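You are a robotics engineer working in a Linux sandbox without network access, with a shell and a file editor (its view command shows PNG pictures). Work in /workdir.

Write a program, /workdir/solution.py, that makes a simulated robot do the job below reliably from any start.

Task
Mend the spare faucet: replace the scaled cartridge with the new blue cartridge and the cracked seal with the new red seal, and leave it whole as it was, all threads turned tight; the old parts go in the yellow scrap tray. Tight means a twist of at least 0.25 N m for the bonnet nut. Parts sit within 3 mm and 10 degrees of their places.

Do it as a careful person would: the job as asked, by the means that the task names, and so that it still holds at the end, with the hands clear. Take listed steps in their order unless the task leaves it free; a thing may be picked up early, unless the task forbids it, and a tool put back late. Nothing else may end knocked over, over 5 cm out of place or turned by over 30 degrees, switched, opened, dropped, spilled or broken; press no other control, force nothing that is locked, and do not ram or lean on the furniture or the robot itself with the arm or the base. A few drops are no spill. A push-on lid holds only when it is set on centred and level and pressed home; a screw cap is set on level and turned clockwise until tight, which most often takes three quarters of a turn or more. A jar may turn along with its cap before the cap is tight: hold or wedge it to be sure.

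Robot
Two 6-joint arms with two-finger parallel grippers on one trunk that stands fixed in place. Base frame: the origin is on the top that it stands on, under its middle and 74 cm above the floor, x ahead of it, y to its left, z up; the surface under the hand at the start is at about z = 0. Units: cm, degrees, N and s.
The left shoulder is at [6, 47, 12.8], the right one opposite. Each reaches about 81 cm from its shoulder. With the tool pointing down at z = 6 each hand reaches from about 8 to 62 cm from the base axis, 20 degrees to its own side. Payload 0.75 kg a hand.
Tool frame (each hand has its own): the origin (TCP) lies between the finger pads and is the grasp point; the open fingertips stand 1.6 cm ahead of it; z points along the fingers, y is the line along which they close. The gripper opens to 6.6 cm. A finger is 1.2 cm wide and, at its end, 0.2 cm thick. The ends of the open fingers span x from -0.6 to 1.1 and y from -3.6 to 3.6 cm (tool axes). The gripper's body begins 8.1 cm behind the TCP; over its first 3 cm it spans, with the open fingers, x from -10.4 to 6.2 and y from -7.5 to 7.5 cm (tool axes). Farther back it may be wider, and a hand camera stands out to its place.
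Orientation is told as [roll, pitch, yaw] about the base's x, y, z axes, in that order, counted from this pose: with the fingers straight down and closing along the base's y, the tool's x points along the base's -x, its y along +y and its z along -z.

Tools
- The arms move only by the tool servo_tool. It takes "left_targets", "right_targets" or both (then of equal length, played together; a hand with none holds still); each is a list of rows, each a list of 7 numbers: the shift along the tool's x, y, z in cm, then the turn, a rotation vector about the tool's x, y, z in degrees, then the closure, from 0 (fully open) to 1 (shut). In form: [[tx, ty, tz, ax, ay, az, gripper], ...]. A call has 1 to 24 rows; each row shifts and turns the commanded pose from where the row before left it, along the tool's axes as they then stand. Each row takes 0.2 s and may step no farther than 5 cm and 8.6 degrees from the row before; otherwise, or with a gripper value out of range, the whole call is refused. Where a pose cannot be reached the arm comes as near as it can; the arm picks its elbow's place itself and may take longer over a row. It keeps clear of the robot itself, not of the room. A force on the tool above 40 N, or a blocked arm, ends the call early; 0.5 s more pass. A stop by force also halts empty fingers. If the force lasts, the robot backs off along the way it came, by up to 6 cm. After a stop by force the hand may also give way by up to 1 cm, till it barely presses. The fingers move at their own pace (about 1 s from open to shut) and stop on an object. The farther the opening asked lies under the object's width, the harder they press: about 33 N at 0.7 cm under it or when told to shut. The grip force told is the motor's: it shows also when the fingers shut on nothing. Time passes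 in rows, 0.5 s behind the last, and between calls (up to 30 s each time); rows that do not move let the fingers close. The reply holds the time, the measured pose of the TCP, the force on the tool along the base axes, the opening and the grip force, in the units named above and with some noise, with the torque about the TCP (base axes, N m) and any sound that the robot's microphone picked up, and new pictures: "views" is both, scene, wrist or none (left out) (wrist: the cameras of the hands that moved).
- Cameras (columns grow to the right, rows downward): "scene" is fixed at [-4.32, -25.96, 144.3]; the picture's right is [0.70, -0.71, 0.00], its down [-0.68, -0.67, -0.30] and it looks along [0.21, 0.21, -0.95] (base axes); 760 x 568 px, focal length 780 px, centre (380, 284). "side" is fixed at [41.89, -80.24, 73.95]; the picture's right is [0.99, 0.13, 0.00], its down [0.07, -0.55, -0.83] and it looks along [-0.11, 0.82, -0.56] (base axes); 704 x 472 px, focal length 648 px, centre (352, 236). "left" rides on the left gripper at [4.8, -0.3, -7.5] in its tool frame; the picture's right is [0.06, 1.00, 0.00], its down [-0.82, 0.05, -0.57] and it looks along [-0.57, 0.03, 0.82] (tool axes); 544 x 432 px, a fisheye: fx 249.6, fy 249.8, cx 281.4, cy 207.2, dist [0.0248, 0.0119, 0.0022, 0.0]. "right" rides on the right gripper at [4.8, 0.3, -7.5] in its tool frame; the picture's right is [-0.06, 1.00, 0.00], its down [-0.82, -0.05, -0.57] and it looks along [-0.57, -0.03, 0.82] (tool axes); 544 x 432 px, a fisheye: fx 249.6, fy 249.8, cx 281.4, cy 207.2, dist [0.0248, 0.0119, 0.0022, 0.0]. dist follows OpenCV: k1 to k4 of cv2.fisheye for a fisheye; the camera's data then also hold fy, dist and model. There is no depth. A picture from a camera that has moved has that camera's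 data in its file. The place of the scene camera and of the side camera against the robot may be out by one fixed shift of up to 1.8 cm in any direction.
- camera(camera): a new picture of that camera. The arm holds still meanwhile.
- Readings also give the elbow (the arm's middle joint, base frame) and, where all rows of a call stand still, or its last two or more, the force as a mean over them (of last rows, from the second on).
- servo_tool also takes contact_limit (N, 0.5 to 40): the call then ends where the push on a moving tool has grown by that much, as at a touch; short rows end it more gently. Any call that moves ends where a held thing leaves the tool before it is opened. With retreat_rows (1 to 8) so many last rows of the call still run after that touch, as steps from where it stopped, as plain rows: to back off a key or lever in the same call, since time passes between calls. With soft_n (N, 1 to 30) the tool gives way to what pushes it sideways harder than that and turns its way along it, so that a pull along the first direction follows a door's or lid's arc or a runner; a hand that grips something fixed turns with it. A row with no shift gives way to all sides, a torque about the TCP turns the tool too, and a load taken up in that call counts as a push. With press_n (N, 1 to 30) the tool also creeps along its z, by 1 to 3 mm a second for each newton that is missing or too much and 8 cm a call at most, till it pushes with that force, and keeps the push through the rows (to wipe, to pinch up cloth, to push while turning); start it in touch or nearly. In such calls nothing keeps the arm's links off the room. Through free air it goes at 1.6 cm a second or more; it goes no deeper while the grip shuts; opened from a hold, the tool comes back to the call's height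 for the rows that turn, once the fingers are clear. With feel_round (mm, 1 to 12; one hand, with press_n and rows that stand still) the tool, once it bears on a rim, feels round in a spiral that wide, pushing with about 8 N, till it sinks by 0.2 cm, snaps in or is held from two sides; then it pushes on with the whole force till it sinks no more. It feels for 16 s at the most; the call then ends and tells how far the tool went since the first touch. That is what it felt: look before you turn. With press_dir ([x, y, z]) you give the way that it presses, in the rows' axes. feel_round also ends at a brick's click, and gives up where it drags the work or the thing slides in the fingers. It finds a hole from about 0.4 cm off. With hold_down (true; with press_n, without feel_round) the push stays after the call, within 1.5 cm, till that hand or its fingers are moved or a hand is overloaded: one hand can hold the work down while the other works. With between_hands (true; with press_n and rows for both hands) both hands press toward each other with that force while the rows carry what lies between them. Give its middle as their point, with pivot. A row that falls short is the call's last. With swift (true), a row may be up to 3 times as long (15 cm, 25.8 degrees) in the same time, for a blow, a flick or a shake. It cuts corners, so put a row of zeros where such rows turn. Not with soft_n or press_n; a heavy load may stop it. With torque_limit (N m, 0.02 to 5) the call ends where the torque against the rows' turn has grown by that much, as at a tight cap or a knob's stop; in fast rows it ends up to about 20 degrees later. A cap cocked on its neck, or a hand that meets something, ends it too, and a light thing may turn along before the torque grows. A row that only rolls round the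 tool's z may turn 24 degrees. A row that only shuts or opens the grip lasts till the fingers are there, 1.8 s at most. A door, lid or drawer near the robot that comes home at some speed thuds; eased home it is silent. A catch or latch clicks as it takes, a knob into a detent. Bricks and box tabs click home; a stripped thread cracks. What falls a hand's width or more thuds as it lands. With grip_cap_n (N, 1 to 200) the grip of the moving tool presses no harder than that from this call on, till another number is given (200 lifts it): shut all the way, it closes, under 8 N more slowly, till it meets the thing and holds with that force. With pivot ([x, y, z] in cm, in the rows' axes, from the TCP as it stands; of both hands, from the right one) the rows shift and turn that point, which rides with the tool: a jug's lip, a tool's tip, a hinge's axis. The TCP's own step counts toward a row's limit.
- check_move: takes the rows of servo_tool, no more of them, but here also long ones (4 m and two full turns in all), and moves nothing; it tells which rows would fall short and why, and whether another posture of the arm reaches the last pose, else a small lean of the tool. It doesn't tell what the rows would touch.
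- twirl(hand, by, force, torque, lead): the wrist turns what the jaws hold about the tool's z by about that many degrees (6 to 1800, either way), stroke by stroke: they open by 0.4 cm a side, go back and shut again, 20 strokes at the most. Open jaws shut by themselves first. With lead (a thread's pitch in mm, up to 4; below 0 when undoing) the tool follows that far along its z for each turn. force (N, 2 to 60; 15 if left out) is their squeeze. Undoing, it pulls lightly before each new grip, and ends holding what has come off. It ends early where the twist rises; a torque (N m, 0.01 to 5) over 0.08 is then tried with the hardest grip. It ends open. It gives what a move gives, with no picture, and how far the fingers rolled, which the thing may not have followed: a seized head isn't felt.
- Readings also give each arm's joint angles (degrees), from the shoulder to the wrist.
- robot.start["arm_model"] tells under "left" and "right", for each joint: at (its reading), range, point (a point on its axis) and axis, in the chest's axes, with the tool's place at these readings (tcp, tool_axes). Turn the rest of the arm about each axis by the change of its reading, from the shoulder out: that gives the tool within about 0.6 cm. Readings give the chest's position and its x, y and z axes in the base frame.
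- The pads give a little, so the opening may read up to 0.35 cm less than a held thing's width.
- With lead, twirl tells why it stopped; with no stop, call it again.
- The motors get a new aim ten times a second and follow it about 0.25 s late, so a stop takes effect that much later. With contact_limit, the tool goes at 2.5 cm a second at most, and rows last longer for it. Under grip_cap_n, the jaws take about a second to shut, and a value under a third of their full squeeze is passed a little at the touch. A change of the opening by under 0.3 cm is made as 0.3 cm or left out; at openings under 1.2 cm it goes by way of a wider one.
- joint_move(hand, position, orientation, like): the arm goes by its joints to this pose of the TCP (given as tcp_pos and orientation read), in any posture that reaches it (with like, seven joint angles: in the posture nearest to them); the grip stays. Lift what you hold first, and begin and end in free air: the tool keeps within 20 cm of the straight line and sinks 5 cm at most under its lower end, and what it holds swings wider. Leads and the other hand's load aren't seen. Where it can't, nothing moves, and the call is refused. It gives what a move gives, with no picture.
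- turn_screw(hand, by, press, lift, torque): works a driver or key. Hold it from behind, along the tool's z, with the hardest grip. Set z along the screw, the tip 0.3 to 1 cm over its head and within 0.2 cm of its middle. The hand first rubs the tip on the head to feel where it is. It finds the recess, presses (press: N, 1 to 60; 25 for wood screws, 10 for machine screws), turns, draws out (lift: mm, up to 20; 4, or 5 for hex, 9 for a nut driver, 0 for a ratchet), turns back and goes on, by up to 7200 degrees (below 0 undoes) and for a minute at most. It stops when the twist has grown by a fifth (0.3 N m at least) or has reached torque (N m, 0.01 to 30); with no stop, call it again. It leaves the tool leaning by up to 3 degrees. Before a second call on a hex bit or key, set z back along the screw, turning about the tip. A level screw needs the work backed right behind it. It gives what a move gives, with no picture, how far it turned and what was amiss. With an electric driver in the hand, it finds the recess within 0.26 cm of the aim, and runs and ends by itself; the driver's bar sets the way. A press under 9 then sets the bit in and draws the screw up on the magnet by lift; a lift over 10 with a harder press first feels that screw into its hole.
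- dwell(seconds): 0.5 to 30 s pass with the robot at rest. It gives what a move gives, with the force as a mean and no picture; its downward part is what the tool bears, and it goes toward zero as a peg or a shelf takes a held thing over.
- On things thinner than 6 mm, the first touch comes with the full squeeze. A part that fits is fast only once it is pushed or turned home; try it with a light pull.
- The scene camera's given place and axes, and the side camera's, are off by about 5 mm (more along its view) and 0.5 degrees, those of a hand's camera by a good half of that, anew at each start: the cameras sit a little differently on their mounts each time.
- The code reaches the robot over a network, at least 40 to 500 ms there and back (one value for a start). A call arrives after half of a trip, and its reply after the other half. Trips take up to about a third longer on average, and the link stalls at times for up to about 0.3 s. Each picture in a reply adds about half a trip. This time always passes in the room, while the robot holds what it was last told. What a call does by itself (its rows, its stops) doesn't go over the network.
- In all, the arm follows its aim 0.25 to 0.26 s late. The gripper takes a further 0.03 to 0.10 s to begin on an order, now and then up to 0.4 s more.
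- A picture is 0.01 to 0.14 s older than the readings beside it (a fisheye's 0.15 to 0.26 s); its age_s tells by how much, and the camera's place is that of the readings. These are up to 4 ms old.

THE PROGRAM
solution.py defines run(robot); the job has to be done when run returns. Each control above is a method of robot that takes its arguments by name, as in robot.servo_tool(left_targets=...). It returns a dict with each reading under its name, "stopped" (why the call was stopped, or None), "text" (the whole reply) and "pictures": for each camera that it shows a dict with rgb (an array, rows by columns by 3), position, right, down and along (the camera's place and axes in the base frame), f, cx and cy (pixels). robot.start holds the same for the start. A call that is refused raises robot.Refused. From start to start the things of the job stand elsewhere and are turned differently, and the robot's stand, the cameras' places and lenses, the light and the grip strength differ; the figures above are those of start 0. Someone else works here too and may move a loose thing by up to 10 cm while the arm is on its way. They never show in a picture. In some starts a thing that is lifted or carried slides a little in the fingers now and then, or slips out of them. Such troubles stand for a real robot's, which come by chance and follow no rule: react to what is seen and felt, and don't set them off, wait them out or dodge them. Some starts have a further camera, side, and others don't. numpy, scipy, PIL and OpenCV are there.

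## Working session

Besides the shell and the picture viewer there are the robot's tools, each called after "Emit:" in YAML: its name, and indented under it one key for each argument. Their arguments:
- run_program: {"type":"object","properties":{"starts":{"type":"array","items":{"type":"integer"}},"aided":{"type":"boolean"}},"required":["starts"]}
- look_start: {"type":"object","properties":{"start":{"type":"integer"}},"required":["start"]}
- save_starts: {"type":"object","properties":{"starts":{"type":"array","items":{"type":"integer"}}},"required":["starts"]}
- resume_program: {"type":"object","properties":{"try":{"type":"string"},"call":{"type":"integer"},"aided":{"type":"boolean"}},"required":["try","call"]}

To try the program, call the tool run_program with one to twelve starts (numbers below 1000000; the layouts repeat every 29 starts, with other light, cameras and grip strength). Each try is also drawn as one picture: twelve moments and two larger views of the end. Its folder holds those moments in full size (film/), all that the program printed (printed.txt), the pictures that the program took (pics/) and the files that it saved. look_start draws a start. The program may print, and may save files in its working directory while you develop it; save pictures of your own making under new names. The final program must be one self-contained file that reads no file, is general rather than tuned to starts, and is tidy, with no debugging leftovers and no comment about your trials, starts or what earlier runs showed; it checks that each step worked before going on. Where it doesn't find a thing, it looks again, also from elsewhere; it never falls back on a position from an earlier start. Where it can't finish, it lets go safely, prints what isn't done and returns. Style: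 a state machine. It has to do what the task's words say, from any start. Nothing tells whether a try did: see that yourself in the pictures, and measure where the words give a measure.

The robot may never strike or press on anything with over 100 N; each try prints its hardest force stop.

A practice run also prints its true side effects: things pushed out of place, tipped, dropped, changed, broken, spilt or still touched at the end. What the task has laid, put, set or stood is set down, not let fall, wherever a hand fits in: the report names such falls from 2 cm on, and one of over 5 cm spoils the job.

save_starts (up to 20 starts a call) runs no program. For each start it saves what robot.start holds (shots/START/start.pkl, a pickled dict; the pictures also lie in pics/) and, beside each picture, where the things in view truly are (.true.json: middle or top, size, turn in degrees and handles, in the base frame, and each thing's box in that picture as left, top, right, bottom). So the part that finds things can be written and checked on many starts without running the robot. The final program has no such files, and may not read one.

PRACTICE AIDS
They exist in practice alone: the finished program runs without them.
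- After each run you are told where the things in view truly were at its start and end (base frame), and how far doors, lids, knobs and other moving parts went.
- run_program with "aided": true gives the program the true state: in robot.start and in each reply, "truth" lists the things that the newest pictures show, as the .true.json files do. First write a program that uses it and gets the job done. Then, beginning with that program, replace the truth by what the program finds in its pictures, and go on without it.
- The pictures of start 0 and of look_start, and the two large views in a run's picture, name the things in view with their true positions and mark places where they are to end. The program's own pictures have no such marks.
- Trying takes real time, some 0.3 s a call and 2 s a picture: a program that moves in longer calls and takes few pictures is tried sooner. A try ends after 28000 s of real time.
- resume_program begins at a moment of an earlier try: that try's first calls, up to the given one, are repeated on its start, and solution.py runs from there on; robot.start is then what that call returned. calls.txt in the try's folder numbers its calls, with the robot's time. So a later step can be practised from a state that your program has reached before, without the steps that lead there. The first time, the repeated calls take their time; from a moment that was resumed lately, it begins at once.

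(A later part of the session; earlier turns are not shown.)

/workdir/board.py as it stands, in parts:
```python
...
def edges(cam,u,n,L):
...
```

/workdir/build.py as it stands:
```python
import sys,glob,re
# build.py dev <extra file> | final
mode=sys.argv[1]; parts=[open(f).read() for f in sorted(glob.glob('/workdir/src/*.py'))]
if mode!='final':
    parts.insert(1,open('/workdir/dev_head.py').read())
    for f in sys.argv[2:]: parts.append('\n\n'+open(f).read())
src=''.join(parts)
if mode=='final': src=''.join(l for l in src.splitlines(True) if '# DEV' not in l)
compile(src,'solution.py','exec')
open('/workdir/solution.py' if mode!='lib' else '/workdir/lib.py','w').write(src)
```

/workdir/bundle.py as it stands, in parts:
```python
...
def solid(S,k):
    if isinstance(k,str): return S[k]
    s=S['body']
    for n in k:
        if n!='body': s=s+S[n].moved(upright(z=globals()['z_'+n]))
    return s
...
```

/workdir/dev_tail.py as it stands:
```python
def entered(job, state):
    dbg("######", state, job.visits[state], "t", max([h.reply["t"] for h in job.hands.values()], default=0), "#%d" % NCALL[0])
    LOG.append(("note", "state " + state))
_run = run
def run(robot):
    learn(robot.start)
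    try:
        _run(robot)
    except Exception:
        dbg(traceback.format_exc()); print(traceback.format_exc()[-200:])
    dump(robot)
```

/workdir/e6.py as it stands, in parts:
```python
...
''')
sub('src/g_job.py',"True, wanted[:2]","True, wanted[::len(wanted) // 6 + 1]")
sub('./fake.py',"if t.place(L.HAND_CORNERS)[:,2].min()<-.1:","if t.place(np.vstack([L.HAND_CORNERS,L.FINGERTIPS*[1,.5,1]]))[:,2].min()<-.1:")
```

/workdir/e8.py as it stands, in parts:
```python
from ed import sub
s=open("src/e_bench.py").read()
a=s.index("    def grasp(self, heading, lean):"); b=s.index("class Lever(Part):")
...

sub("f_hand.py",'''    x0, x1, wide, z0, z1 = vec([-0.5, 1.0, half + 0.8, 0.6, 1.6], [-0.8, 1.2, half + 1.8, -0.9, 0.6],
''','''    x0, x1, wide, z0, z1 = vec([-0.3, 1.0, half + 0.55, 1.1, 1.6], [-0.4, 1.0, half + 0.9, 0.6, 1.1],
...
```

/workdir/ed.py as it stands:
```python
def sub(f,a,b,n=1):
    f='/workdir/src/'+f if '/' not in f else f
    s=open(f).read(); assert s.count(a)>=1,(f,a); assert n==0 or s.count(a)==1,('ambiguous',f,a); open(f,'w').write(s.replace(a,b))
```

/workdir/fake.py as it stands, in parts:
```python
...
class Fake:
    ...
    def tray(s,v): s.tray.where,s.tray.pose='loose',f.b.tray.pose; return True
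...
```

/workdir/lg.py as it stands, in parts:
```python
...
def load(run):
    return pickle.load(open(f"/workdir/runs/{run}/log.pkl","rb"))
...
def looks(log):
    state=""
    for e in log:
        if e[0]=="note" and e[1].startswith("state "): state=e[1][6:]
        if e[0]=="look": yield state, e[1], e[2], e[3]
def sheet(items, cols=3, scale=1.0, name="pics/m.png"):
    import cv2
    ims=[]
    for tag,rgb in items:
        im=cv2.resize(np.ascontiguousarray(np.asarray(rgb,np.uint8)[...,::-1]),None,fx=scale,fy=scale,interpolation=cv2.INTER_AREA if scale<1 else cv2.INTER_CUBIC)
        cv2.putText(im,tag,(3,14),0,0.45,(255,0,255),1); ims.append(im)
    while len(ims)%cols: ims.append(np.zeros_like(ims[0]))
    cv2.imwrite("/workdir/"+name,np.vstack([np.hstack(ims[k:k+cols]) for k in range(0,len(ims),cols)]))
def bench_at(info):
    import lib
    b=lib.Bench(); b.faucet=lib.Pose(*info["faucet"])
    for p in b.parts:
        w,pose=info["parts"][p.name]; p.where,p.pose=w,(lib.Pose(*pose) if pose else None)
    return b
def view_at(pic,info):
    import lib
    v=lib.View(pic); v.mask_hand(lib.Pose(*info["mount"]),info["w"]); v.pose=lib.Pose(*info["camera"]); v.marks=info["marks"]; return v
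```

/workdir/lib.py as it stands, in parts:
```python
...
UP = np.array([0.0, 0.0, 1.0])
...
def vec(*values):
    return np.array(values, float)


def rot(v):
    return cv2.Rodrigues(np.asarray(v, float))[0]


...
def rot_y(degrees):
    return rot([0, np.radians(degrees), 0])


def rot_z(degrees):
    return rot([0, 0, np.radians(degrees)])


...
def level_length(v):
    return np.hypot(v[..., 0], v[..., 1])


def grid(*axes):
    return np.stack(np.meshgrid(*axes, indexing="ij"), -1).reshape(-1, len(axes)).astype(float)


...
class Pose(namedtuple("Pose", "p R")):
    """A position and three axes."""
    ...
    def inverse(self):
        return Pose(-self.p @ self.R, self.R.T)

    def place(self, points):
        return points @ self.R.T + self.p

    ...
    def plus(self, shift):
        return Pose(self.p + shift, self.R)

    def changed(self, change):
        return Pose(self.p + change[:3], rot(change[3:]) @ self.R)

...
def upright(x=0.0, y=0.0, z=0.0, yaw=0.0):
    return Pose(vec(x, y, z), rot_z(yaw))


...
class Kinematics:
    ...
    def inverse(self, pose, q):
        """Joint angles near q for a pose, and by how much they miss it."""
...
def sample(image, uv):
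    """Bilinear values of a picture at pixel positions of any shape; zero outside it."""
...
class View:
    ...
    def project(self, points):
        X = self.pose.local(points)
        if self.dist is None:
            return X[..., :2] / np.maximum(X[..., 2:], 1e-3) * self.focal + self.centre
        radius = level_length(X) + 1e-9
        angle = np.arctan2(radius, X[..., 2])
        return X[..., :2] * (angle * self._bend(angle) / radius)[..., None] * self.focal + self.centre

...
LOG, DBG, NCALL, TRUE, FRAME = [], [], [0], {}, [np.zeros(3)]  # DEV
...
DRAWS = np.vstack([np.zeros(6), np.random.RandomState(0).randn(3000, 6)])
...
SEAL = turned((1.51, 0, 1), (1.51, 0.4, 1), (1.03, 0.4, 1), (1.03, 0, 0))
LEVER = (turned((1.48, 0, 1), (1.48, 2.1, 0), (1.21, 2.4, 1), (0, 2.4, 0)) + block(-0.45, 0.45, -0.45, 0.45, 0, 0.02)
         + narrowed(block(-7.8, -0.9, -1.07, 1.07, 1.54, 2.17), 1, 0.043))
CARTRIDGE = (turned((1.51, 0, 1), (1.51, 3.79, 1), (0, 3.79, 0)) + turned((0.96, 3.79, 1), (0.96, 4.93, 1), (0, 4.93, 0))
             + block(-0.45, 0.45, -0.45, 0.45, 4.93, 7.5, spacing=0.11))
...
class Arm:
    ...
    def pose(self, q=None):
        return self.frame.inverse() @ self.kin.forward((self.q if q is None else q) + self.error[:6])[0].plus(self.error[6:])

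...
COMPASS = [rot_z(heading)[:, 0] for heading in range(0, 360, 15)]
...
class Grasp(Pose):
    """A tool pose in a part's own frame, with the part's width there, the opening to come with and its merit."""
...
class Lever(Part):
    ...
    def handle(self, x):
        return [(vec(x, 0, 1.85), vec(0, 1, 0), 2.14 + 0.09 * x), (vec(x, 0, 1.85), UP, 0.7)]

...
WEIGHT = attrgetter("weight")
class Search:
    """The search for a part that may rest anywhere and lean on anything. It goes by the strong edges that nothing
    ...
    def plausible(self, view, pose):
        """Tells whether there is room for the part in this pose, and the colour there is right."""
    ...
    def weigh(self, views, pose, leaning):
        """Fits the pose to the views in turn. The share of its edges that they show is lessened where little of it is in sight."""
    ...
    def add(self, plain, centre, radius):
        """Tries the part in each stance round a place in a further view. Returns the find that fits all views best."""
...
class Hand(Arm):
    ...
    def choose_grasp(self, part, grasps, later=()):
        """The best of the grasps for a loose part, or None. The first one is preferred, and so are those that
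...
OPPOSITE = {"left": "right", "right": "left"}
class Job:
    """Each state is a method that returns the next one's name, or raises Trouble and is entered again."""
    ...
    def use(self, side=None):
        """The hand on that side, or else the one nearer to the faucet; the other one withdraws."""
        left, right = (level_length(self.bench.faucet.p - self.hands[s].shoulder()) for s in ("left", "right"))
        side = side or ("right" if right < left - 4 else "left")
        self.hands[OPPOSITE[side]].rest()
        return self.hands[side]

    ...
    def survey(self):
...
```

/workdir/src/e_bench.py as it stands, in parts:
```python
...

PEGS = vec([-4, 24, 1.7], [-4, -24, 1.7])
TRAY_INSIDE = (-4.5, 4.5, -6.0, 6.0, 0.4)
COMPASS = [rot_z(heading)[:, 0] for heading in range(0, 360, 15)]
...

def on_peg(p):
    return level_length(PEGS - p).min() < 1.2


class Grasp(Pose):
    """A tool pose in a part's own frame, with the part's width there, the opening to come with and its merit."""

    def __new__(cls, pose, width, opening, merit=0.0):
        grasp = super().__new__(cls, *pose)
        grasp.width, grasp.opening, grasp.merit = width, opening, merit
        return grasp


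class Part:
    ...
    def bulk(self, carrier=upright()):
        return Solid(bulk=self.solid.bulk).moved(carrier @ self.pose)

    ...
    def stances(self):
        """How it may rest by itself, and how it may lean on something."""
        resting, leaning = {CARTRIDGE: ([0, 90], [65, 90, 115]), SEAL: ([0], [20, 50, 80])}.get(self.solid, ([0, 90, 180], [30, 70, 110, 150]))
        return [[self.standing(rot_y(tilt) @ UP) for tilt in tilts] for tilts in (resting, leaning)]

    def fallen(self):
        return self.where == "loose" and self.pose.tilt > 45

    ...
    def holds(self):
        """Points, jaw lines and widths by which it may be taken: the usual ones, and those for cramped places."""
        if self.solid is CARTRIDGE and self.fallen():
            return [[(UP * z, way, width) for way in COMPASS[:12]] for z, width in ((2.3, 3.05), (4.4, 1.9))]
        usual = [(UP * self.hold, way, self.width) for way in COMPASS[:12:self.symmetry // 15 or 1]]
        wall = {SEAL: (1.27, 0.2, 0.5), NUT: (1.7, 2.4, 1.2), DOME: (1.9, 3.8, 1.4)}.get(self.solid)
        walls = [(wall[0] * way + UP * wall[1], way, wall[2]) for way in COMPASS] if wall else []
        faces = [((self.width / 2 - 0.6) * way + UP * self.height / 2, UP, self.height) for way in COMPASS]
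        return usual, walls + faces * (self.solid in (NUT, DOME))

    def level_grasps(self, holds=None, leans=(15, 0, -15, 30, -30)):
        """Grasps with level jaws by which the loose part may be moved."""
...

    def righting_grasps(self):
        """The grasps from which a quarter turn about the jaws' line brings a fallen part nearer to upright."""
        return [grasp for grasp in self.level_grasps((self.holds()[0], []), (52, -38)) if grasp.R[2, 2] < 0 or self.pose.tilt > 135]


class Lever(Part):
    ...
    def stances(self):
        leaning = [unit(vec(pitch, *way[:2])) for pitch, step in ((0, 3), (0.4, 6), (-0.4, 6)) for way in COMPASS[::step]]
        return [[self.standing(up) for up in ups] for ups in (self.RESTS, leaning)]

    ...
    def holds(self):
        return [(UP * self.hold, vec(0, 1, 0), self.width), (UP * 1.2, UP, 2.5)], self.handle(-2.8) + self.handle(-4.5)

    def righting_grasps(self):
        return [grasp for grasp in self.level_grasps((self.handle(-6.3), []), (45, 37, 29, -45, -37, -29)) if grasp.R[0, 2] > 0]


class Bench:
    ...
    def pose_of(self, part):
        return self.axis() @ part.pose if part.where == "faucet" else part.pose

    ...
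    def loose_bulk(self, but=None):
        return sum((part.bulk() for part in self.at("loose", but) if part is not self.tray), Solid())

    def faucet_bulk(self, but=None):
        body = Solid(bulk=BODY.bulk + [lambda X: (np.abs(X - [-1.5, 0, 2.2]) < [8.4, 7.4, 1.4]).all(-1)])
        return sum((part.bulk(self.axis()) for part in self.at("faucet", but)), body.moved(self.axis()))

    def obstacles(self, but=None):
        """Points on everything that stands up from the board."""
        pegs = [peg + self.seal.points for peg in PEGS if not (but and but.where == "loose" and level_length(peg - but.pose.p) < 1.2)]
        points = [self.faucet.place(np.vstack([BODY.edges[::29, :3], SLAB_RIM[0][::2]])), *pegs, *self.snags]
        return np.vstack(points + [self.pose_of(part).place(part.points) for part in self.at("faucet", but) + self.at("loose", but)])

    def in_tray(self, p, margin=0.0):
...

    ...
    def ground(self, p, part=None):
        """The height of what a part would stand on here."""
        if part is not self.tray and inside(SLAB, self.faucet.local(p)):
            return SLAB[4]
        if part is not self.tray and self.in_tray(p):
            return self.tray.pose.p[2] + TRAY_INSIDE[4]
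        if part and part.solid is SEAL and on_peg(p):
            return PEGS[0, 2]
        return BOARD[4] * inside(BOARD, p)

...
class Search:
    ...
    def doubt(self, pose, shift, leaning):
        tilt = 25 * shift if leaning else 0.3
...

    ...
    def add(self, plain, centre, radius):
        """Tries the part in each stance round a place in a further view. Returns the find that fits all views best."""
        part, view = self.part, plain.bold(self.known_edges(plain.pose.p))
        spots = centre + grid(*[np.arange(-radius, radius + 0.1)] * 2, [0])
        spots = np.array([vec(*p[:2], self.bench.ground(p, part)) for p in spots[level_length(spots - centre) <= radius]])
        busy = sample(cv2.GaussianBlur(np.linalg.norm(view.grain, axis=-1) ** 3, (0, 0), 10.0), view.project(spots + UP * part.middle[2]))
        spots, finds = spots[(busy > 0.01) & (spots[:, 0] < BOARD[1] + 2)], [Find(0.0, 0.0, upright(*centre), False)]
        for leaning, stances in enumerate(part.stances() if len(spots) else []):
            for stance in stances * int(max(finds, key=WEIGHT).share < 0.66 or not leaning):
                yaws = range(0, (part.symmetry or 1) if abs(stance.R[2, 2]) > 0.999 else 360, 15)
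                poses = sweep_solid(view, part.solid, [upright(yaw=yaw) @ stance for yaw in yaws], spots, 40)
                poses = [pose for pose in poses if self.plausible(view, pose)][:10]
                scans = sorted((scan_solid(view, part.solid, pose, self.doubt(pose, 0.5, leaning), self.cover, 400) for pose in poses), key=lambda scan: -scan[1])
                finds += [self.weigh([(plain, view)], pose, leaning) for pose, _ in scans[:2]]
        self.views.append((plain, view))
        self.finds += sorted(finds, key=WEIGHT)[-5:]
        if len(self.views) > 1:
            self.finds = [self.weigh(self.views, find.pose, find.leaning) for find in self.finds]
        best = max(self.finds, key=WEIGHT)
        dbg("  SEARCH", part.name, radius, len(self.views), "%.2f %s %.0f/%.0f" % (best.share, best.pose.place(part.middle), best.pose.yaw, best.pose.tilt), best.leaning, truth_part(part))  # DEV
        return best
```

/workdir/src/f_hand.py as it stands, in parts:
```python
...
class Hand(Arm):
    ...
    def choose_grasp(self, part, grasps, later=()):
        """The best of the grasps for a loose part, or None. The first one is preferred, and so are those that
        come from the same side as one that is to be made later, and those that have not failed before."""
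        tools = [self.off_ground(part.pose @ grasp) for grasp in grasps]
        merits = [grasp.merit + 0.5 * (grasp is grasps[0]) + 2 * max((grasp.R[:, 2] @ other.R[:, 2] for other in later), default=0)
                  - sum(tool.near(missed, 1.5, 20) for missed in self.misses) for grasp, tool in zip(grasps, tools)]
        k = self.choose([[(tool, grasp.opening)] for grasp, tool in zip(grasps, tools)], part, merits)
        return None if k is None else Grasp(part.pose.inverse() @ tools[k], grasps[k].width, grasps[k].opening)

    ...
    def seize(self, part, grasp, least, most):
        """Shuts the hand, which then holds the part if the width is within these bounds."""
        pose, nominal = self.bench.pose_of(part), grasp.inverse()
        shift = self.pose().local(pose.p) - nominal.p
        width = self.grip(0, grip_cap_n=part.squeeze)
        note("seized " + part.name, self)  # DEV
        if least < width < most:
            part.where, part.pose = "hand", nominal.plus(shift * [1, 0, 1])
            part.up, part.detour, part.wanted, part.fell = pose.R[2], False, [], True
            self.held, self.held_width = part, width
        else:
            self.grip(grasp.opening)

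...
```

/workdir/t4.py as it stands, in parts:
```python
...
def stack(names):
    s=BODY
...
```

View /workdir/pics/m.png

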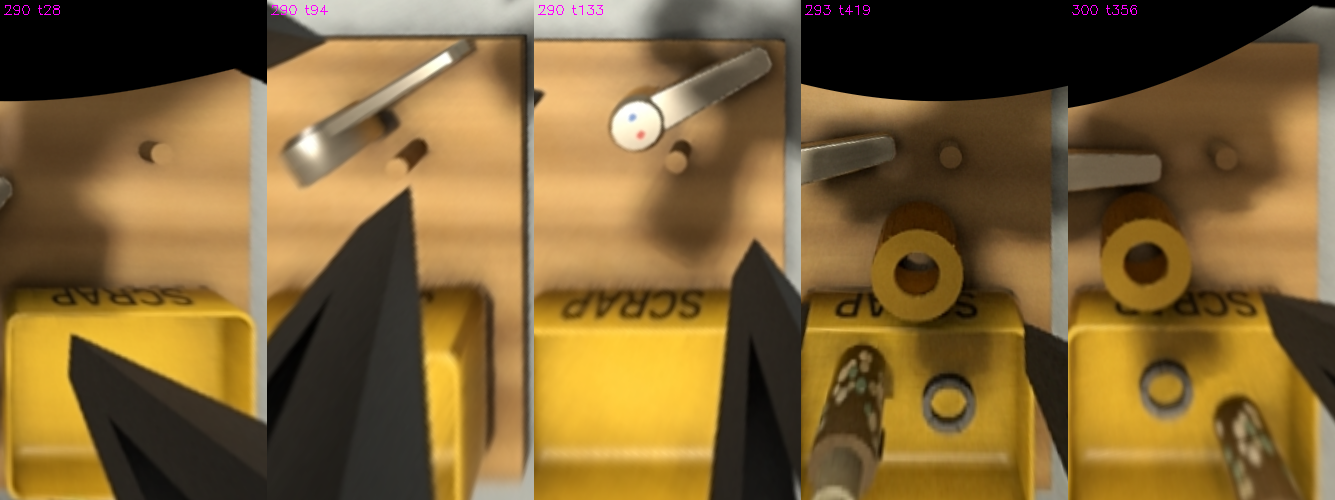

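```bash
cd /workdir; cat > t43.py <<'E'
from lg import *
import lib as L, cv2, warnings; warnings.simplefilter('ignore')
g=L.grid(np.arange(-16,20,.1),np.arange(-33,33,.1),[.9]).reshape(360,-1,3); items=[]
for r in ['019_start292','019_start296','019_start290']:
  st,log=load(r); stack=[]
  for state,s,p,i in looks(log):
    if i['marks'].sum()<60: continue
    v=view_at(p,i); uv=v.project(g); ok=L.sample(v.clear*v.lit,uv)>.9; ray=v.pose.p-g; ok&=ray[...,2]/np.linalg.norm(ray,axis=-1)>.6
    stack.append(np.where(ok[...,None],L.sample(v.rgb,uv),np.nan).astype(np.float16))
  items.append((r,np.nan_to_num(np.nanmedian(np.array(stack[::1]),0)).astype(np.uint8)))
sheet(items,2)
E
python3 t43.py; cat src/c_board.py | head -40
```

```text
# ---------------------------------------------------------------- the board and the faucet's slab as landmarks
# The work frame is the board's, with its origin on the table under the faucet's place.
# Boxes are (x from, x to, y from, y to, top).

BOARD = (-11.45, 15.43, -29.0, 29.0, 0.87)
SLAB = (-9.98, 7.0, -7.48, 7.48, 3.67)
COLUMN = (-2.8, 2.8, -2.8, 2.8, 14.0)
SPOUT = (-9.0, 0.0, -1.3, 1.3, 9.4)


def box_rim(box, spacing):
    """Points along a box's top edges, with their outward normals."""
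    x0, x1, y0, y1, top = box
    corners = np.array([[x0, y0, top], [x1, y0, top], [x1, y1, top], [x0, y1, top]])
    points, normals = [], []
    for a, b in zip(corners, np.roll(corners, -1, 0)):
        length = np.linalg.norm(b - a)
        t = np.linspace(0.6, length - 0.6, int(length / spacing))[:, None] / length
        points.append(a + t * (b - a))
        normals.append(np.tile(np.cross(b - a, UP) / length, (len(t), 1)))
    return np.vstack(points), np.vstack(normals)


BOARD_RIM, SLAB_RIM = box_rim(BOARD, 0.6), box_rim(SLAB, 0.35)


def behind_box(box, points, eye, foot=0.0, margin=0.4):
    ray = eye - points
    ray = np.where(np.abs(ray) < 1e-6, 1e-6, ray)
    a = (vec(box[0] - margin, box[2] - margin, foot) - points) / ray
    b = (vec(box[1] + margin, box[3] + margin, box[4] + margin / 2) - points) / ray
    enter, leave = np.minimum(a, b).max(-1), np.maximum(a, b).min(-1)
    return (enter < leave) & (leave > 0)


def landmark_edges(eye, faucet, cover=Solid()):
    """Edges seen from `eye`: points, normals that leave the wood, and 0 for the board's outline,
    1 for the slab against the wood, 2 for the slab's top against its own side."""
```

View /workdir/pics/m.png

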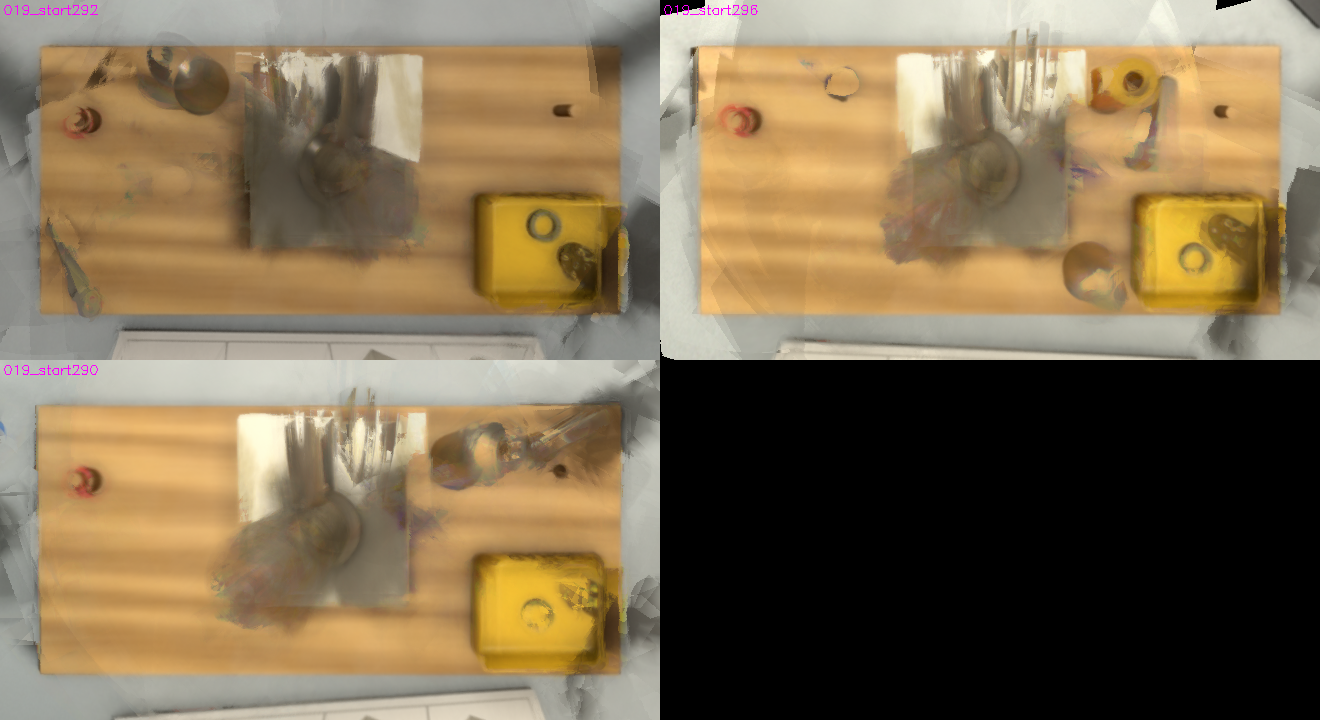

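```bash
cd /workdir; grep -n "PEGS\|on_peg" src/*.py fake.py; cat > /tmp/e.py <<'E'
from ed import sub
sub('e_bench.py','''PEGS = vec([-4, 24, 1.7], [-4, -24, 1.7])
''','''PEG, PIN = vec(-4, -24, 1.7), vec(-5, 23, 1.7)  # fixtures of the board: the new seal's holder, and a thin pin
''')
sub('e_bench.py','''def on_peg(p):
    return level_length(PEGS - p).min() < 1.2


''','')
sub('e_bench.py','''        pegs = [peg + self.seal.points for peg in PEGS if not (but and but.where == "loose" and level_length(peg - but.pose.p) < 1.2)]
''','''        pegs = [peg + self.seal.points * [size, size, 1] for peg, size in ((PEG, 1.0), (PIN, 0.5))
                if not (but and but.where == "loose" and level_length(peg - but.pose.p) < 1.2)]
''')
sub('e_bench.py','''        if part and part.solid is SEAL and on_peg(p):
            return PEGS[0, 2]''','''        if part and part.solid is SEAL and level_length(PEG - p) < 1.2:
            return PEG[2]''')
E
PYTHONPATH=. python3 /tmp/e.py; python3 build.py lib; python3 build.py dev dev_tail.py
cat > t44.py <<'E'
"""how often has a fallen part no grasp"""
import fake, numpy as np, sys, io, pickle, os, time
from scipy.spatial import cKDTree
def scene(layout):
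    L,f=fake.load(layout,None); L.DBG[:]=[io.StringIO()]; job=L.Job(f); job.visits['survey']=1; job.survey(); b=job.bench; hand=job.use()
    return L,f,job,b,hand
def cases(layout,n):
    L,f,job,b,hand=scene(layout); rng=np.random.RandomState(layout); b.tray.where,b.tray.pose='loose',f.b.tray.pose
    P={1:dict(lever=(-4,12,-75),dome=(10.5,10.2,0),nut=(-.5,21,0)),-1:dict(lever=(9,-16,34),dome=(-4,-14,0),nut=(3,-25,0))}[hand.sign]
    b.cartridge.where,b.cartridge.pose='loose',f.b.cartridge.pose; b.seal.where,b.seal.pose='loose',f.b.seal.pose
    order=[b.lever,b.dome,b.nut,b.old_seal,b.old_cartridge,b.cartridge,b.seal]
    for k,part in enumerate(order):
        h=hand if k<3 else job.hands['left' if k<5 else 'right']
        part.where=None; things=b.obstacles(); things=things[things[:,2]<8]; tree=cKDTree(things[:,:2]); bulk=b.loose_bulk()+b.faucet_bulk()
        for j in range(n):
            st=part.stances()[0]; st=st[rng.randint(len(st))]
            def ok(pose):
                pts=pose.place(part.points); g=[b.ground(p) for p in pts[::3]]
                if np.ptp(g)>1 or np.ptp(b.in_tray(pts)*1.)>0 or pts[:,0].max()>17: return False
                near=things[:,2]>max(g)+.2
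                return np.linalg.norm(pts[:,None,:2]-things[near][:,:2],axis=-1).min()>.25 and not any(t(pts).any() for t in bulk.bulk)
            while True:
                q=np.array([rng.normal(2,7),h.sign*rng.normal(12,10),0]); pose=L.upright(q[0],q[1],b.ground(q),rng.uniform(0,360))@st
                if ok(pose): break
            if j%2:
                d=L.rot_z(rng.uniform(0,360))[:,0]*.2
                for _ in range(30):
                    if not ok(pose.plus(d)): break
                    pose=pose.plus(d)
                pose=pose.plus((b.ground(pose.place(part.middle))-b.ground(q))*L.UP)
            part.where,part.pose='loose',pose
            yield L,job,h,part
        part.where='loose'
        if k<3: x,y,yaw=P[part.name.split()[-1]]; part.pose=L.upright(x,y,.87,yaw)@part.stances()[0][0]
        elif k<5: part.pose=L.upright(*[(9,19),(7,24)][k-3],1.3)
        else: part.where,part.pose='faucet',L.upright(z=part.seat)
def one(layout):
    out=[]
    for L,job,h,part in cases(layout,int(sys.argv[1])):
        res=None
        for hand in (h,job.hands[L.OPPOSITE[h.side]]):
            hand.may_pass=lambda poses:True
            g=hand.choose_grasp(part,part.level_grasps())
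            if g is None and hand is h and part.fallen(): g=hand.choose_grasp(part,part.righting_grasps())
            if g is None and hasattr(hand,'choose_shove') and hand.choose_shove(part): res='shove'; break
            if g is not None: res='own' if hand is h else 'other'; break
        c=part.pose.place(part.middle); out.append((part.name,res,layout,c.round(1).tolist(),round(part.pose.yaw),round(part.pose.tilt)))
    return out
if __name__=='__main__':
    from multiprocessing import Pool
    from collections import Counter
    res=sum(Pool(2).map(one,[0,1,2,3]),[])
    for name in dict.fromkeys(r[0] for r in res): print(name,dict(Counter(r[1] for r in res if r[0]==name)))
    for r in res:
        if r[1] is None: print(r)
E
time OMP_NUM_THREADS=1 python3 t44.py 16
```

```text
src/e_bench.py:5:PEGS = vec([-4, 24, 1.7], [-4, -24, 1.7])
src/e_bench.py:24:def on_peg(p):
src/e_bench.py:25:    return level_length(PEGS - p).min() < 1.2
src/e_bench.py:175:        pegs = [peg + self.seal.points for peg in PEGS if not (but and but.where == "loose" and level_length(peg - but.pose.p) < 1.2)]
src/e_bench.py:191:        if part and part.solid is SEAL and on_peg(p):
src/e_bench.py:192:            return PEGS[0, 2]
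lever {'own': 51, None: 11, 'other': 2}
dome {'own': 61, 'other': 3}
bonnet nut {'own': 59, 'other': 4, None: 1}
cracked seal {'own': 60, 'other': 3, None: 1}
scaled cartridge {'own': 52, None: 8, 'other': 4}
new cartridge {'own': 59, 'other': 1, None: 4}
new seal {'own': 63, 'other': 1}
('scaled cartridge', None, 0, [0.3, -5.7, 5.2], 14, 90)
('scaled cartridge', None, 0, [9.3, 28.7, 2.4], -184, 90)
('scaled cartridge', None, 0, [-9.9, 9.4, 2.4], -153, 90)
('new cartridge', None, 0, [-5.8, -5.8, 5.2], -178, 90)
('lever', None, 1, [15.0, 0.5, 1.7], -99, 178)
('lever', None, 1, [1.7, 4.3, 4.9], -93, 90)
('lever', None, 1, [-4.2, 9.7, 2.2], -176, 11)
('lever', None, 1, [1.5, 16.0, 2.1], 7, 90)
('lever', None, 1, [0.1, 10.1, 2.2], -19, 11)
('scaled cartridge', None, 1, [-8.4, 14.5, 2.4], -118, 90)
('lever', None, 2, [2.7, -11.0, 1.7], -177, 178)
('scaled cartridge', None, 2, [0.4, 24.6, 2.4], -254, 90)
('new cartridge', None, 2, [2.0, -3.9, 5.2], 14, 90)
('new cartridge', None, 2, [11.1, -2.0, 2.4], -222, 90)
('lever', None, 3, [-0.5, 9.8, 2.1], -110, 90)
('lever', None, 3, [7.6, 28.9, 1.7], 9, 178)
('lever', None, 3, [10.2, -9.6, 1.7], -250, 178)
('lever', None, 3, [3.1, 11.2, 2.1], -260, 90)
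('lever', None, 3, [10.8, 5.9, 1.7], -74, 178)
('bonnet nut', None, 3, [7.1, 23.9, 2.6], -74, 180)
('cracked seal', None, 3, [-3.5, 13.6, 1.1], -208, 0)
('scaled cartridge', None, 3, [-0.1, 16.0, 2.4], -47, 90)
('scaled cartridge', None, 3, [9.1, 0.6, 2.4], 85, 90)
('scaled cartridge', None, 3, [8.9, 1.0, 2.4], 84, 90)
('new cartridge', None, 3, [-13.1, -4.1, 1.5], -116, 90)
real	0m15.974s
user	0m27.838s
sys	0m1.576s
```

```bash
cd /workdir; cat > t45.py <<'E'
import t44, numpy as np, sys
def one(layout):
    out=[]
    for L,job,h,part in t44.cases(layout,30):
        if part.solid not in (L.LEVER,L.CARTRIDGE): continue
        hands=(h,job.hands[L.OPPOSITE[h.side]])
        for hand in hands: hand.may_pass=lambda poses:True
        def can(gs): return any(hand.choose_grasp(part,gs) is not None for hand in hands)
        base=part.level_grasps()
        if can(base) or (part.fallen() and h.choose_grasp(part,part.righting_grasps())): continue
        def mod(gs,roll=0,up=0,gap=None):
            return [L.Grasp(g@L.Pose(part.pad,L.rot([np.radians(r),0,0]))@L.upright(*(-part.pad-[0,0,up])),g.width,g.opening if gap is None else g.width+gap) for g in gs for r in ({-roll,roll})]
        extra=part.level_grasps(([(L.UP*6.3,w,1.1) for w in L.COMPASS[:12]],[])) if part.solid is L.CARTRIDGE else part.level_grasps((part.handle(-6.3),[]))
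        steep=part.level_grasps(None,(45,-45))
        r=dict(gap=can(mod(base,gap=.7)),up=can(mod(base,up=.5)),extra=can(extra),steep=can(steep),roll15=can(mod(base,15)),roll30=can(mod(base,30)),
               combo=can(mod(base+extra,15,.4,.8)+mod(base+extra,0,.4,.8)),all=can(mod(base+extra+steep,15,.4,.8)+mod(base+extra+steep,0,.4,.8)+mod(base+extra+steep,30,.4,.8)))
        out.append((part.name,layout,part.pose.place(part.middle).round(1).tolist(),round(part.pose.yaw),round(part.pose.tilt),r))
    return out
from multiprocessing import Pool
res=sum(Pool(2).map(one,[0,1,2,3]),[])
for kind in ('lever','cartridge'):
    rs=[r[-1] for r in res if kind in r[0]]; print(kind,len(rs),{k:sum(r[k] for r in rs) for k in rs[0]})
for r in res:
    if not r[-1]['combo']: print(r[:-1],r[-1]['all'])
E
time OMP_NUM_THREADS=1 python3 t45.py
```

```text
lever 21 {'gap': 2, 'up': 5, 'extra': 3, 'steep': 1, 'roll15': 12, 'roll30': 1, 'combo': 17, 'all': 18}
cartridge 21 {'gap': 1, 'up': 3, 'extra': 4, 'steep': 3, 'roll15': 8, 'roll30': 6, 'combo': 15, 'all': 18}
('lever', 0, [-12.8, 1.1, 1.3], -169, 90) False
('new cartridge', 0, [0.3, -9.5, 2.4], -13, 90) False
('new cartridge', 0, [-3.4, -3.7, 5.2], -12, 90) True
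('lever', 1, [-4.2, 9.7, 2.2], -176, 11) True
('scaled cartridge', 1, [-13.5, 0.3, 1.5], -45, 90) False
('scaled cartridge', 1, [-7.9, 4.2, 5.2], -184, 90) True
('new cartridge', 1, [-1.2, -9.6, 2.4], -172, 90) True
('scaled cartridge', 2, [6.6, 28.8, 2.4], -190, 90) False
('lever', 3, [7.6, 28.9, 1.7], 9, 178) False
('lever', 3, [10.2, -9.6, 1.7], -250, 178) False
real	0m21.632s
user	0m36.073s
sys	0m2.844s
```

```bash
cd /workdir; cat > /tmp/e.py <<'E'
from ed import sub
sub('e_bench.py','''    """A tool pose in a part's own frame, with the part's width there, the opening to come with and its merit."""

    def __new__(cls, pose, width, opening, merit=0.0):
        grasp = super().__new__(cls, *pose)
        grasp.width, grasp.opening, grasp.merit = width, opening, merit
        return grasp''','''    """A tool pose in a part's own frame, with the part's width there, the opening to come with and its merit.
    Jaws that come askew turn the part into line with them; `square` is the pose that results."""

    def __new__(cls, pose, width, opening, merit=0.0, square=None):
        grasp = super().__new__(cls, *pose)
        grasp.width, grasp.opening, grasp.merit, grasp.square = width, opening, merit, square or pose
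        return grasp''')
sub('e_bench.py','''            return [[(UP * z, way, width) for way in COMPASS[:12]] for z, width in ((2.3, 3.05), (4.4, 1.9))]
''','''            body, collar, stem = ([(UP * z, way, width) for way in COMPASS[:12]] for z, width in ((2.3, 3.05), (4.4, 1.9), (5.9, 1.05)))
            return body, collar + stem
''')
sub('e_bench.py','''    def righting_grasps(self):
        """The grasps from''','''    def any_grasps(self):
        """The level grasps, and for a long part that may lie along something also narrow, shallow ones that lean sideways."""
        grasps = self.level_grasps()
        for grasp in grasps * (self.solid in (LEVER, CARTRIDGE)):
            tool = self.pose @ grasp
            for skew in np.radians([0, -15, 15]):
                R = rot(skew * np.cross(tool.R[:, 1], UP)) @ tool.R
                skewed = Pose(tool.place(self.pad) + 0.3 * UP - R @ self.pad, R)
                grasps.append(Grasp(self.pose.inverse() @ skewed, grasp.width, grasp.width + 0.8, grasp.merit - 2, grasp))
        return grasps

    def righting_grasps(self):
        """The grasps from''')
sub('e_bench.py','''self.handle(-2.8) + self.handle(-4.5)''','''self.handle(-2.8) + self.handle(-4.0) + self.handle(-5.2)''')
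sub('f_hand.py','''grasps[k].width, grasps[k].opening)''','''grasps[k].width, grasps[k].opening, square=grasps[k].square)''')
sub('f_hand.py','''self.bench.pose_of(part), grasp.inverse()''','''self.bench.pose_of(part), grasp.square.inverse()''')
import re
s=open('src/g_job.py').read(); print(s.count('level_grasps')); open('src/g_job.py','w').write(s.replace('level_grasps','any_grasps'))
E
PYTHONPATH=. python3 /tmp/e.py; python3 build.py lib; python3 build.py dev dev_tail.py; sed -i 's/part.level_grasps())$/part.any_grasps())/' t44.py; time OMP_NUM_THREADS=1 python3 t44.py 16; cat t32.py
```

```text
3
lever {'own': 58, None: 3, 'other': 3}
dome {'own': 61, 'other': 3}
bonnet nut {'own': 59, 'other': 4, None: 1}
cracked seal {'own': 60, 'other': 3, None: 1}
scaled cartridge {'own': 58, None: 4, 'other': 2}
new cartridge {'own': 62, 'other': 1, None: 1}
new seal {'own': 63, 'other': 1}
('scaled cartridge', None, 0, [9.3, 28.7, 2.4], -184, 90)
('lever', None, 1, [-4.2, 9.7, 2.2], -176, 11)
('lever', None, 1, [1.5, 16.0, 2.1], 7, 90)
('scaled cartridge', None, 2, [0.4, 24.6, 2.4], -254, 90)
('lever', None, 3, [7.6, 28.9, 1.7], 9, 178)
('bonnet nut', None, 3, [7.1, 23.9, 2.6], -74, 180)
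('cracked seal', None, 3, [-3.5, 13.6, 1.1], -208, 0)
('scaled cartridge', None, 3, [9.1, 0.6, 2.4], 85, 90)
('scaled cartridge', None, 3, [8.9, 1.0, 2.4], 84, 90)
('new cartridge', None, 3, [-13.1, -4.1, 1.5], -116, 90)
import os; os.environ["OMP_NUM_THREADS"]="1"
from lg import *
import lib, time
from lib import *
lib.dbg=lambda *a:None
cases=pickle.load(open("cases.pkl","rb"))
def aim(k):
    run,name,pic,i,tr=cases[k]
    tool=Pose(*i["camera"])@Pose(*i["mount"]).inverse(); dist=(2-tool.p[2])/tool.R[2,2]
    return tool.p+tool.R[:,2]*dist,dist
def one(ks):
    ks=ks if isinstance(ks,tuple) else (ks,)
    run,name,pic,i,tr=cases[ks[-1]]
    b=bench_at(i); part=[p for p in b.parts if p.name==name][0]; part.where=None
    mid=(part.solid.edges[:,:3].max(0)+part.solid.edges[:,:3].min(0))/2
    S=Search(b,part); t=time.time(); inview=True; near=0
    for k in ks:
        v=view_at(cases[k][2],cases[k][3]); c,dist=aim(k); radius=16 if dist>19 else 3
        if len(ks)>1: c,radius=tr["c"]+[1,0,0],3
        f=S.add(v,c,radius); near=max(near,level_length(tr["c"]-c))
        inview&=bool(sample(v.clear,v.project(tr["c"][None]))[0]>0.5)
    t=time.time()-t; pose,share=f.pose,f.share
    err=np.linalg.norm(pose.place(mid)-tr["c"])
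    good=max([f.share for f in S.finds if np.linalg.norm(f.pose.place(mid)-tr["c"])<0.8],default=0)
    bad=max([f.share for f in S.finds if np.linalg.norm(f.pose.place(mid)-tr["c"])>2.5],default=0)
    one.last=S,f
    return str(ks),run[9:],name,tr["tilt"],radius,near,inview,share,err,pose.tilt,good,bad,t
if __name__=="__main__":
    from multiprocessing import Pool
    if len(sys.argv)>2: exec(sys.argv[2])
    ks=[k for k,c in enumerate(cases) if c[3]["w"]>6]
    if sys.argv[1]=="2":
        def sees(k):
            v=view_at(cases[k][2],cases[k][3]); return sample(v.clear,v.project(cases[k][4]["c"][None]))[0]>0.5 and level_length(aim(k)[0]-cases[k][4]["c"])<11
        ks=[k for k in ks if sees(k) and k not in (165,167,169)]
        ks=[(a,b) for a,b in zip(ks,ks[1:]) if np.linalg.norm(cases[a][4]["c"]-cases[b][4]["c"])<0.15 and cases[a][0]==cases[b][0] and np.linalg.norm(cases[a][3]["camera"][0]-cases[b][3]["camera"][0])>3]
    res=Pool(2).map(one,ks); pickle.dump(res,open("res.pkl","wb"))
    can=[r for r in res if r[6] and r[5]<r[4]+0.5]
    ok=lambda r: r[8]<0.7 and min(abs(r[9]-r[3]),abs(180-r[9]-r[3]) if "seal" in r[2] else 999)<15
    for nm in("lever","dome","nut","cartridge","seal"):
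        print(nm,"true",*["%.2f"%r[7] for r in sorted(can,key=lambda r:r[7]) if nm in r[2] and ok(r)])
        print("   false",*["%s:%.2f"%(r[0],r[7]) for r in sorted(res,key=lambda r:-r[7]) if nm in r[2] and r[8]>4 and r[7]>0.2])
    for r in can:
        if not ok(r) or (sys.argv[1]=="2" and r[3] not in (0,90,180)): print("%10s s%-2s %-13s T%3d r%2d off%3.0f vis%d share %.2f err %4.1f tilt %3.0f good %.2f bad %.2f %.1fs"%r)
real	0m19.681s
user	0m34.169s
sys	0m1.667s
```

```bash
cd /workdir; cat > t46.py <<'E'
from lg import *
import lib
from lib import *
st,log=load('019_start304'); ls=[(p,i) for s,sd,p,i in looks(log) if 550<i['t']<570]
b=bench_at(ls[0][1]); part=b.lever; part.where=None; S=Search(b,part); tr=ls[0][1]['truth']['spare faucet lever']; print(tr)
lib.TRUE.update(ls[0][1]['truth']); c=np.array([-3.85,9.7,0])
for p,i in ls:
    f=S.add(view_at(p,i),c,4); c=f.pose.place(part.middle)
    print([('%.2f'%f.share,f.pose.p.round(1).tolist(),int(f.pose.yaw),int(f.pose.tilt)) for f in sorted(S.finds,key=WEIGHT)[::-1][:6]])
R=rot_z(-72)@rot_y(-35); mid=(part.solid.edges[:,:3].max(0)+part.solid.edges[:,:3].min(0))/2
T=Pose(tr['c']-R@mid,R); print(T.p, part.pose and 0)
for k in (1,2,3):
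    f=S.weigh(S.views[:k],T,True); print(k,f.share,f.weight,f.pose.p,f.pose.tilt)
print([S.plausible(v,T) for _,v in S.views], [t(T.place(part.points)).mean() for t in S.cover.bulk])
E
python3 t46.py
```

```text
{'name': 'spare faucet lever', 'centre': [31.9, 15.4, 3.4], 'size': [3.0, 9.3, 2.4], 'yaw': -162.0, 'tilt': 35, 'foot_top_z': [-0.4, 7.1], 'c': array([-2.6, 10.4,  3.4]), 'new': True}
  SEARCH lever 4 1 0.56 [-1.93 10.02  3.57] -56/35 1 T [-1.63  7.4  -0.4 ] -72/35
[('0.56', [-0.3, 7.6, 3.7], -55, 34), ('0.38', [-0.8, 9.2, 3.2], -226, 145), ('0.31', [-1.8, 9.4, 1.0], -55, 17), ('0.34', [-2.1, 8.6, 2.0], 20, 81), ('0.25', [2.1, 10.3, 3.0], -223, 116)]
  SEARCH lever 4 2 0.47 [-1.84 10.14  3.6 ] -55/34 1 T [-1.63  7.4  -0.4 ] -72/35
[('0.47', [-0.2, 7.8, 3.6], -54, 34), ('0.50', [-1.3, 8.5, 5.7], -234, 151), ('0.25', [-0.2, 9.1, 3.4], -220, 149), ('0.24', [-0.0, 9.1, 3.0], -220, 150), ('0.23', [0.1, 9.0, 2.9], -220, 150), ('0.19', [-7.2, 13.9, 2.4], -145, 89)]
  SEARCH lever 4 3 0.39 [-2.29  9.99  3.8 ] -55/35 1 T [-1.63  7.4  -0.4 ] -72/35
[('0.39', [-0.6, 7.6, 3.9], -55, 34), ('0.38', [-1.5, 8.3, 5.7], -234, 155), ('0.34', [-1.5, 9.0, 7.1], -243, 151), ('0.34', [-2.0, 9.1, 7.0], -240, 146), ('0.18', [0.1, 9.0, 3.1], -227, 155), ('0.17', [-0.1, 9.3, 3.1], -221, 150)]
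[-1.59  7.28  4.23] 0
1 0.47019232511520387 6.058004337332725 [-1.2   7.29  3.75] 31.26980883094089
2 0.4529630810022354 8.339934794865112 [-1.22  7.33  3.79] 31.86553133588098
3 0.45355346997578944 10.07052132774913 [-1.47  7.19  3.92] 34.4390975342019
[True, True, True] [np.float64(0.0), np.float64(0.0), np.float64(0.0), np.float64(0.0), np.float64(0.0), np.float64(0.0), np.float64(0.0), np.float64(0.0), np.float64(0.0), np.float64(0.0), np.float64(0.0), np.float64(0.0), np.float64(0.0), np.float64(0.0), np.float64(0.0)]
```

```bash
cd /workdir; time python3 t32.py 2 > /tmp/base2.txt; cat /tmp/base2.txt | cut -c1-200; cp -r src /tmp/src_a; cat > /tmp/e.py <<'E'
from ed import sub
sub('e_bench.py','''        best = max(self.finds, key=WEIGHT)
''','''        best = max(self.finds, key=WEIGHT)
        for draw in DRAWS[1:21] if len(self.views) > 1 and best.leaning else ():
            best = max(best, self.weigh(self.views, best.pose.changed(self.doubt(best.pose, 0.8, True) @ draw), True), key=WEIGHT)
        self.finds.append(best)
''')
E
PYTHONPATH=. python3 /tmp/e.py; python3 build.py lib; python3 t46.py | grep SEARCH;  time python3 t32.py 2 | cut -c1-200
```

```text
lever true 0.40 0.42 0.44 0.48 0.50 0.51 0.51 0.51 0.54 0.55 0.60 0.61 0.64 0.65
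   false
dome true 0.43 0.45 0.46 0.56
   false
nut true 0.67 0.68 0.70 0.71 0.72 0.73
   false
cartridge true 0.69 0.71
   false
seal true 0.37 0.43 0.49 0.51 0.57 0.69 0.76 0.78
   false
  (12, 13) s0  lever         T 90 r 3 off  1 vis1 share 0.41 err  0.4 tilt 111 good 0.41 bad 0.41 6.6s
  (14, 15) s2  lever         T178 r 3 off  1 vis1 share 0.53 err  2.0 tilt 159 good 0.46 bad 0.24 6.9s
  (15, 17) s2  lever         T178 r 3 off  1 vis1 share 0.42 err  1.0 tilt  19 good 0.30 bad 0.21 6.5s
  (30, 31) s3  lever         T 90 r 3 off  1 vis1 share 0.54 err  1.8 tilt  73 good 0.51 bad 0.00 6.5s
 (99, 100) s6  new seal      T 38 r 3 off  1 vis1 share 0.69 err  0.2 tilt  39 good 0.69 bad 0.00 1.4s
(100, 101) s6  new seal      T 38 r 3 off  1 vis1 share 0.78 err  0.1 tilt  38 good 0.78 bad 0.00 1.4s
(104, 105) s6  new seal      T 38 r 3 off  1 vis1 share 0.76 err  0.1 tilt  39 good 0.76 bad 0.00 1.4s
(106, 107) s7  lever         T 18 r 3 off  1 vis1 share 0.61 err  0.2 tilt  16 good 0.61 bad 0.00 4.1s
(107, 108) s7  lever         T 18 r 3 off  1 vis1 share 0.65 err  0.3 tilt  17 good 0.65 bad 0.00 4.2s
(118, 119) s7  lever         T 58 r 3 off  1 vis1 share 0.36 err  0.2 tilt  30 good 0.37 bad 0.25 6.8s
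(119, 120) s7  lever         T 58 r 3 off  1 vis1 share 0.54 err  0.3 tilt  53 good 0.54 bad 0.26 6.6s
(120, 121) s7  lever         T 58 r 3 off  1 vis1 share 0.51 err  0.1 tilt  49 good 0.51 bad 0.22 7.2s
(121, 122) s7  lever         T 58 r 3 off  1 vis1 share 0.50 err  0.4 tilt  61 good 0.50 bad 0.00 6.9s
(122, 123) s7  lever         T 58 r 3 off  1 vis1 share 0.48 err  0.1 tilt  52 good 0.48 bad 0.00 6.3s
(123, 124) s7  lever         T 58 r 3 off  1 vis1 share 0.44 err  0.3 tilt  49 good 0.44 bad 0.00 6.8s
(164, 166) s13 lever         T 11 r 3 off  1 vis1 share 0.60 err  0.1 tilt  11 good 0.60 bad 0.00 7.4s
(166, 168) s13 lever         T 11 r 3 off  1 vis1 share 0.64 err  0.1 tilt  11 good 0.64 bad 0.00 4.5s
(171, 172) s13 dome          T142 r 3 off  1 vis1 share 0.56 err  0.1 tilt 142 good 0.56 bad 0.00 2.3s
(172, 174) s13 dome          T142 r 3 off  1 vis1 share 0.46 err  0.1 tilt 141 good 0.46 bad 0.23 2.3s
(174, 176) s13 dome          T142 r 3 off  1 vis1 share 0.43 err  0.1 tilt 142 good 0.43 bad 0.24 2.4s
(176, 177) s13 dome          T142 r 3 off  1 vis1 share 0.45 err  0.1 tilt 140 good 0.45 bad 0.10 2.3s
(189, 190) s15 cracked seal  T  0 r 3 off  1 vis1 share 0.01 err  3.8 tilt  82 good 0.00 bad 0.01 0.7s
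  SEARCH lever 4 1 0.56 [-1.93 10.02  3.57] -56/35 1 T [-1.63  7.4  -0.4 ] -72/35
  SEARCH lever 4 2 0.47 [-1.84 10.14  3.6 ] -55/34 1 T [-1.63  7.4  -0.4 ] -72/35
  SEARCH lever 4 3 0.46 [-2.46 10.04  3.97] -71/34 True T [-1.63  7.4  -0.4 ] -72/35
lever true 0.40 0.42 0.45 0.50 0.51 0.51 0.52 0.53 0.55 0.56 0.60 0.62 0.64 0.66
   false
dome true 0.45 0.46 0.47 0.58
   false
nut true 0.67 0.68 0.70 0.71 0.72 0.73
   false
cartridge true 0.69 0.71
   false
seal true 0.37 0.43 0.49 0.51 0.57 0.72 0.77 0.78
   false
  (12, 13) s0  lever         T 90 r 3 off  1 vis1 share 0.41 err  0.4 tilt 111 good 0.41 bad 0.41 8.4s
  (14, 15) s2  lever         T178 r 3 off  1 vis1 share 0.53 err  2.0 tilt 159 good 0.46 bad 0.24 8.6s
  (15, 17) s2  lever         T178 r 3 off  1 vis1 share 0.47 err  1.9 tilt   9 good 0.30 bad 0.21 8.0s
  (30, 31) s3  lever         T 90 r 3 off  1 vis1 share 0.54 err  1.6 tilt  73 good 0.51 bad 0.00 8.2s
 (99, 100) s6  new seal      T 38 r 3 off  1 vis1 share 0.72 err  0.2 tilt  37 good 0.72 bad 0.00 2.6s
(100, 101) s6  new seal      T 38 r 3 off  1 vis1 share 0.78 err  0.1 tilt  38 good 0.78 bad 0.00 2.5s
(104, 105) s6  new seal      T 38 r 3 off  1 vis1 share 0.77 err  0.0 tilt  37 good 0.77 bad 0.00 2.5s
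(106, 107) s7  lever         T 18 r 3 off  1 vis1 share 0.62 err  0.2 tilt  16 good 0.62 bad 0.00 5.8s
(107, 108) s7  lever         T 18 r 3 off  1 vis1 share 0.66 err  0.4 tilt  16 good 0.66 bad 0.00 5.9s
(118, 119) s7  lever         T 58 r 3 off  1 vis1 share 0.39 err  0.4 tilt  22 good 0.39 bad 0.25 8.1s
(119, 120) s7  lever         T 58 r 3 off  1 vis1 share 0.56 err  0.3 tilt  52 good 0.56 bad 0.26 7.7s
(120, 121) s7  lever         T 58 r 3 off  1 vis1 share 0.52 err  0.3 tilt  49 good 0.52 bad 0.22 7.8s
(121, 122) s7  lever         T 58 r 3 off  1 vis1 share 0.53 err  0.2 tilt  50 good 0.53 bad 0.00 7.8s
(122, 123) s7  lever         T 58 r 3 off  1 vis1 share 0.50 err  0.3 tilt  57 good 0.50 bad 0.00 8.0s
(123, 124) s7  lever         T 58 r 3 off  1 vis1 share 0.45 err  0.1 tilt  50 good 0.45 bad 0.00 8.4s
(164, 166) s13 lever         T 11 r 3 off  1 vis1 share 0.60 err  0.1 tilt  11 good 0.60 bad 0.00 6.7s
(166, 168) s13 lever         T 11 r 3 off  1 vis1 share 0.64 err  0.1 tilt  11 good 0.64 bad 0.00 4.1s
(171, 172) s13 dome          T142 r 3 off  1 vis1 share 0.58 err  0.1 tilt 141 good 0.58 bad 0.00 3.8s
(172, 174) s13 dome          T142 r 3 off  1 vis1 share 0.47 err  0.1 tilt 141 good 0.47 bad 0.23 3.6s
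(174, 176) s13 dome          T142 r 3 off  1 vis1 share 0.46 err  0.2 tilt 142 good 0.46 bad 0.24 3.6s
(176, 177) s13 dome          T142 r 3 off  1 vis1 share 0.45 err  0.1 tilt 140 good 0.45 bad 0.10 3.4s
(189, 190) s15 cracked seal  T  0 r 3 off  1 vis1 share 0.05 err  3.3 tilt  67 good 0.00 bad 0.05 0.9s
real	1m18.821s
user	2m31.773s
sys	0m0.881s

real	1m33.565s
user	2m56.996s
sys	0m0.913s
```

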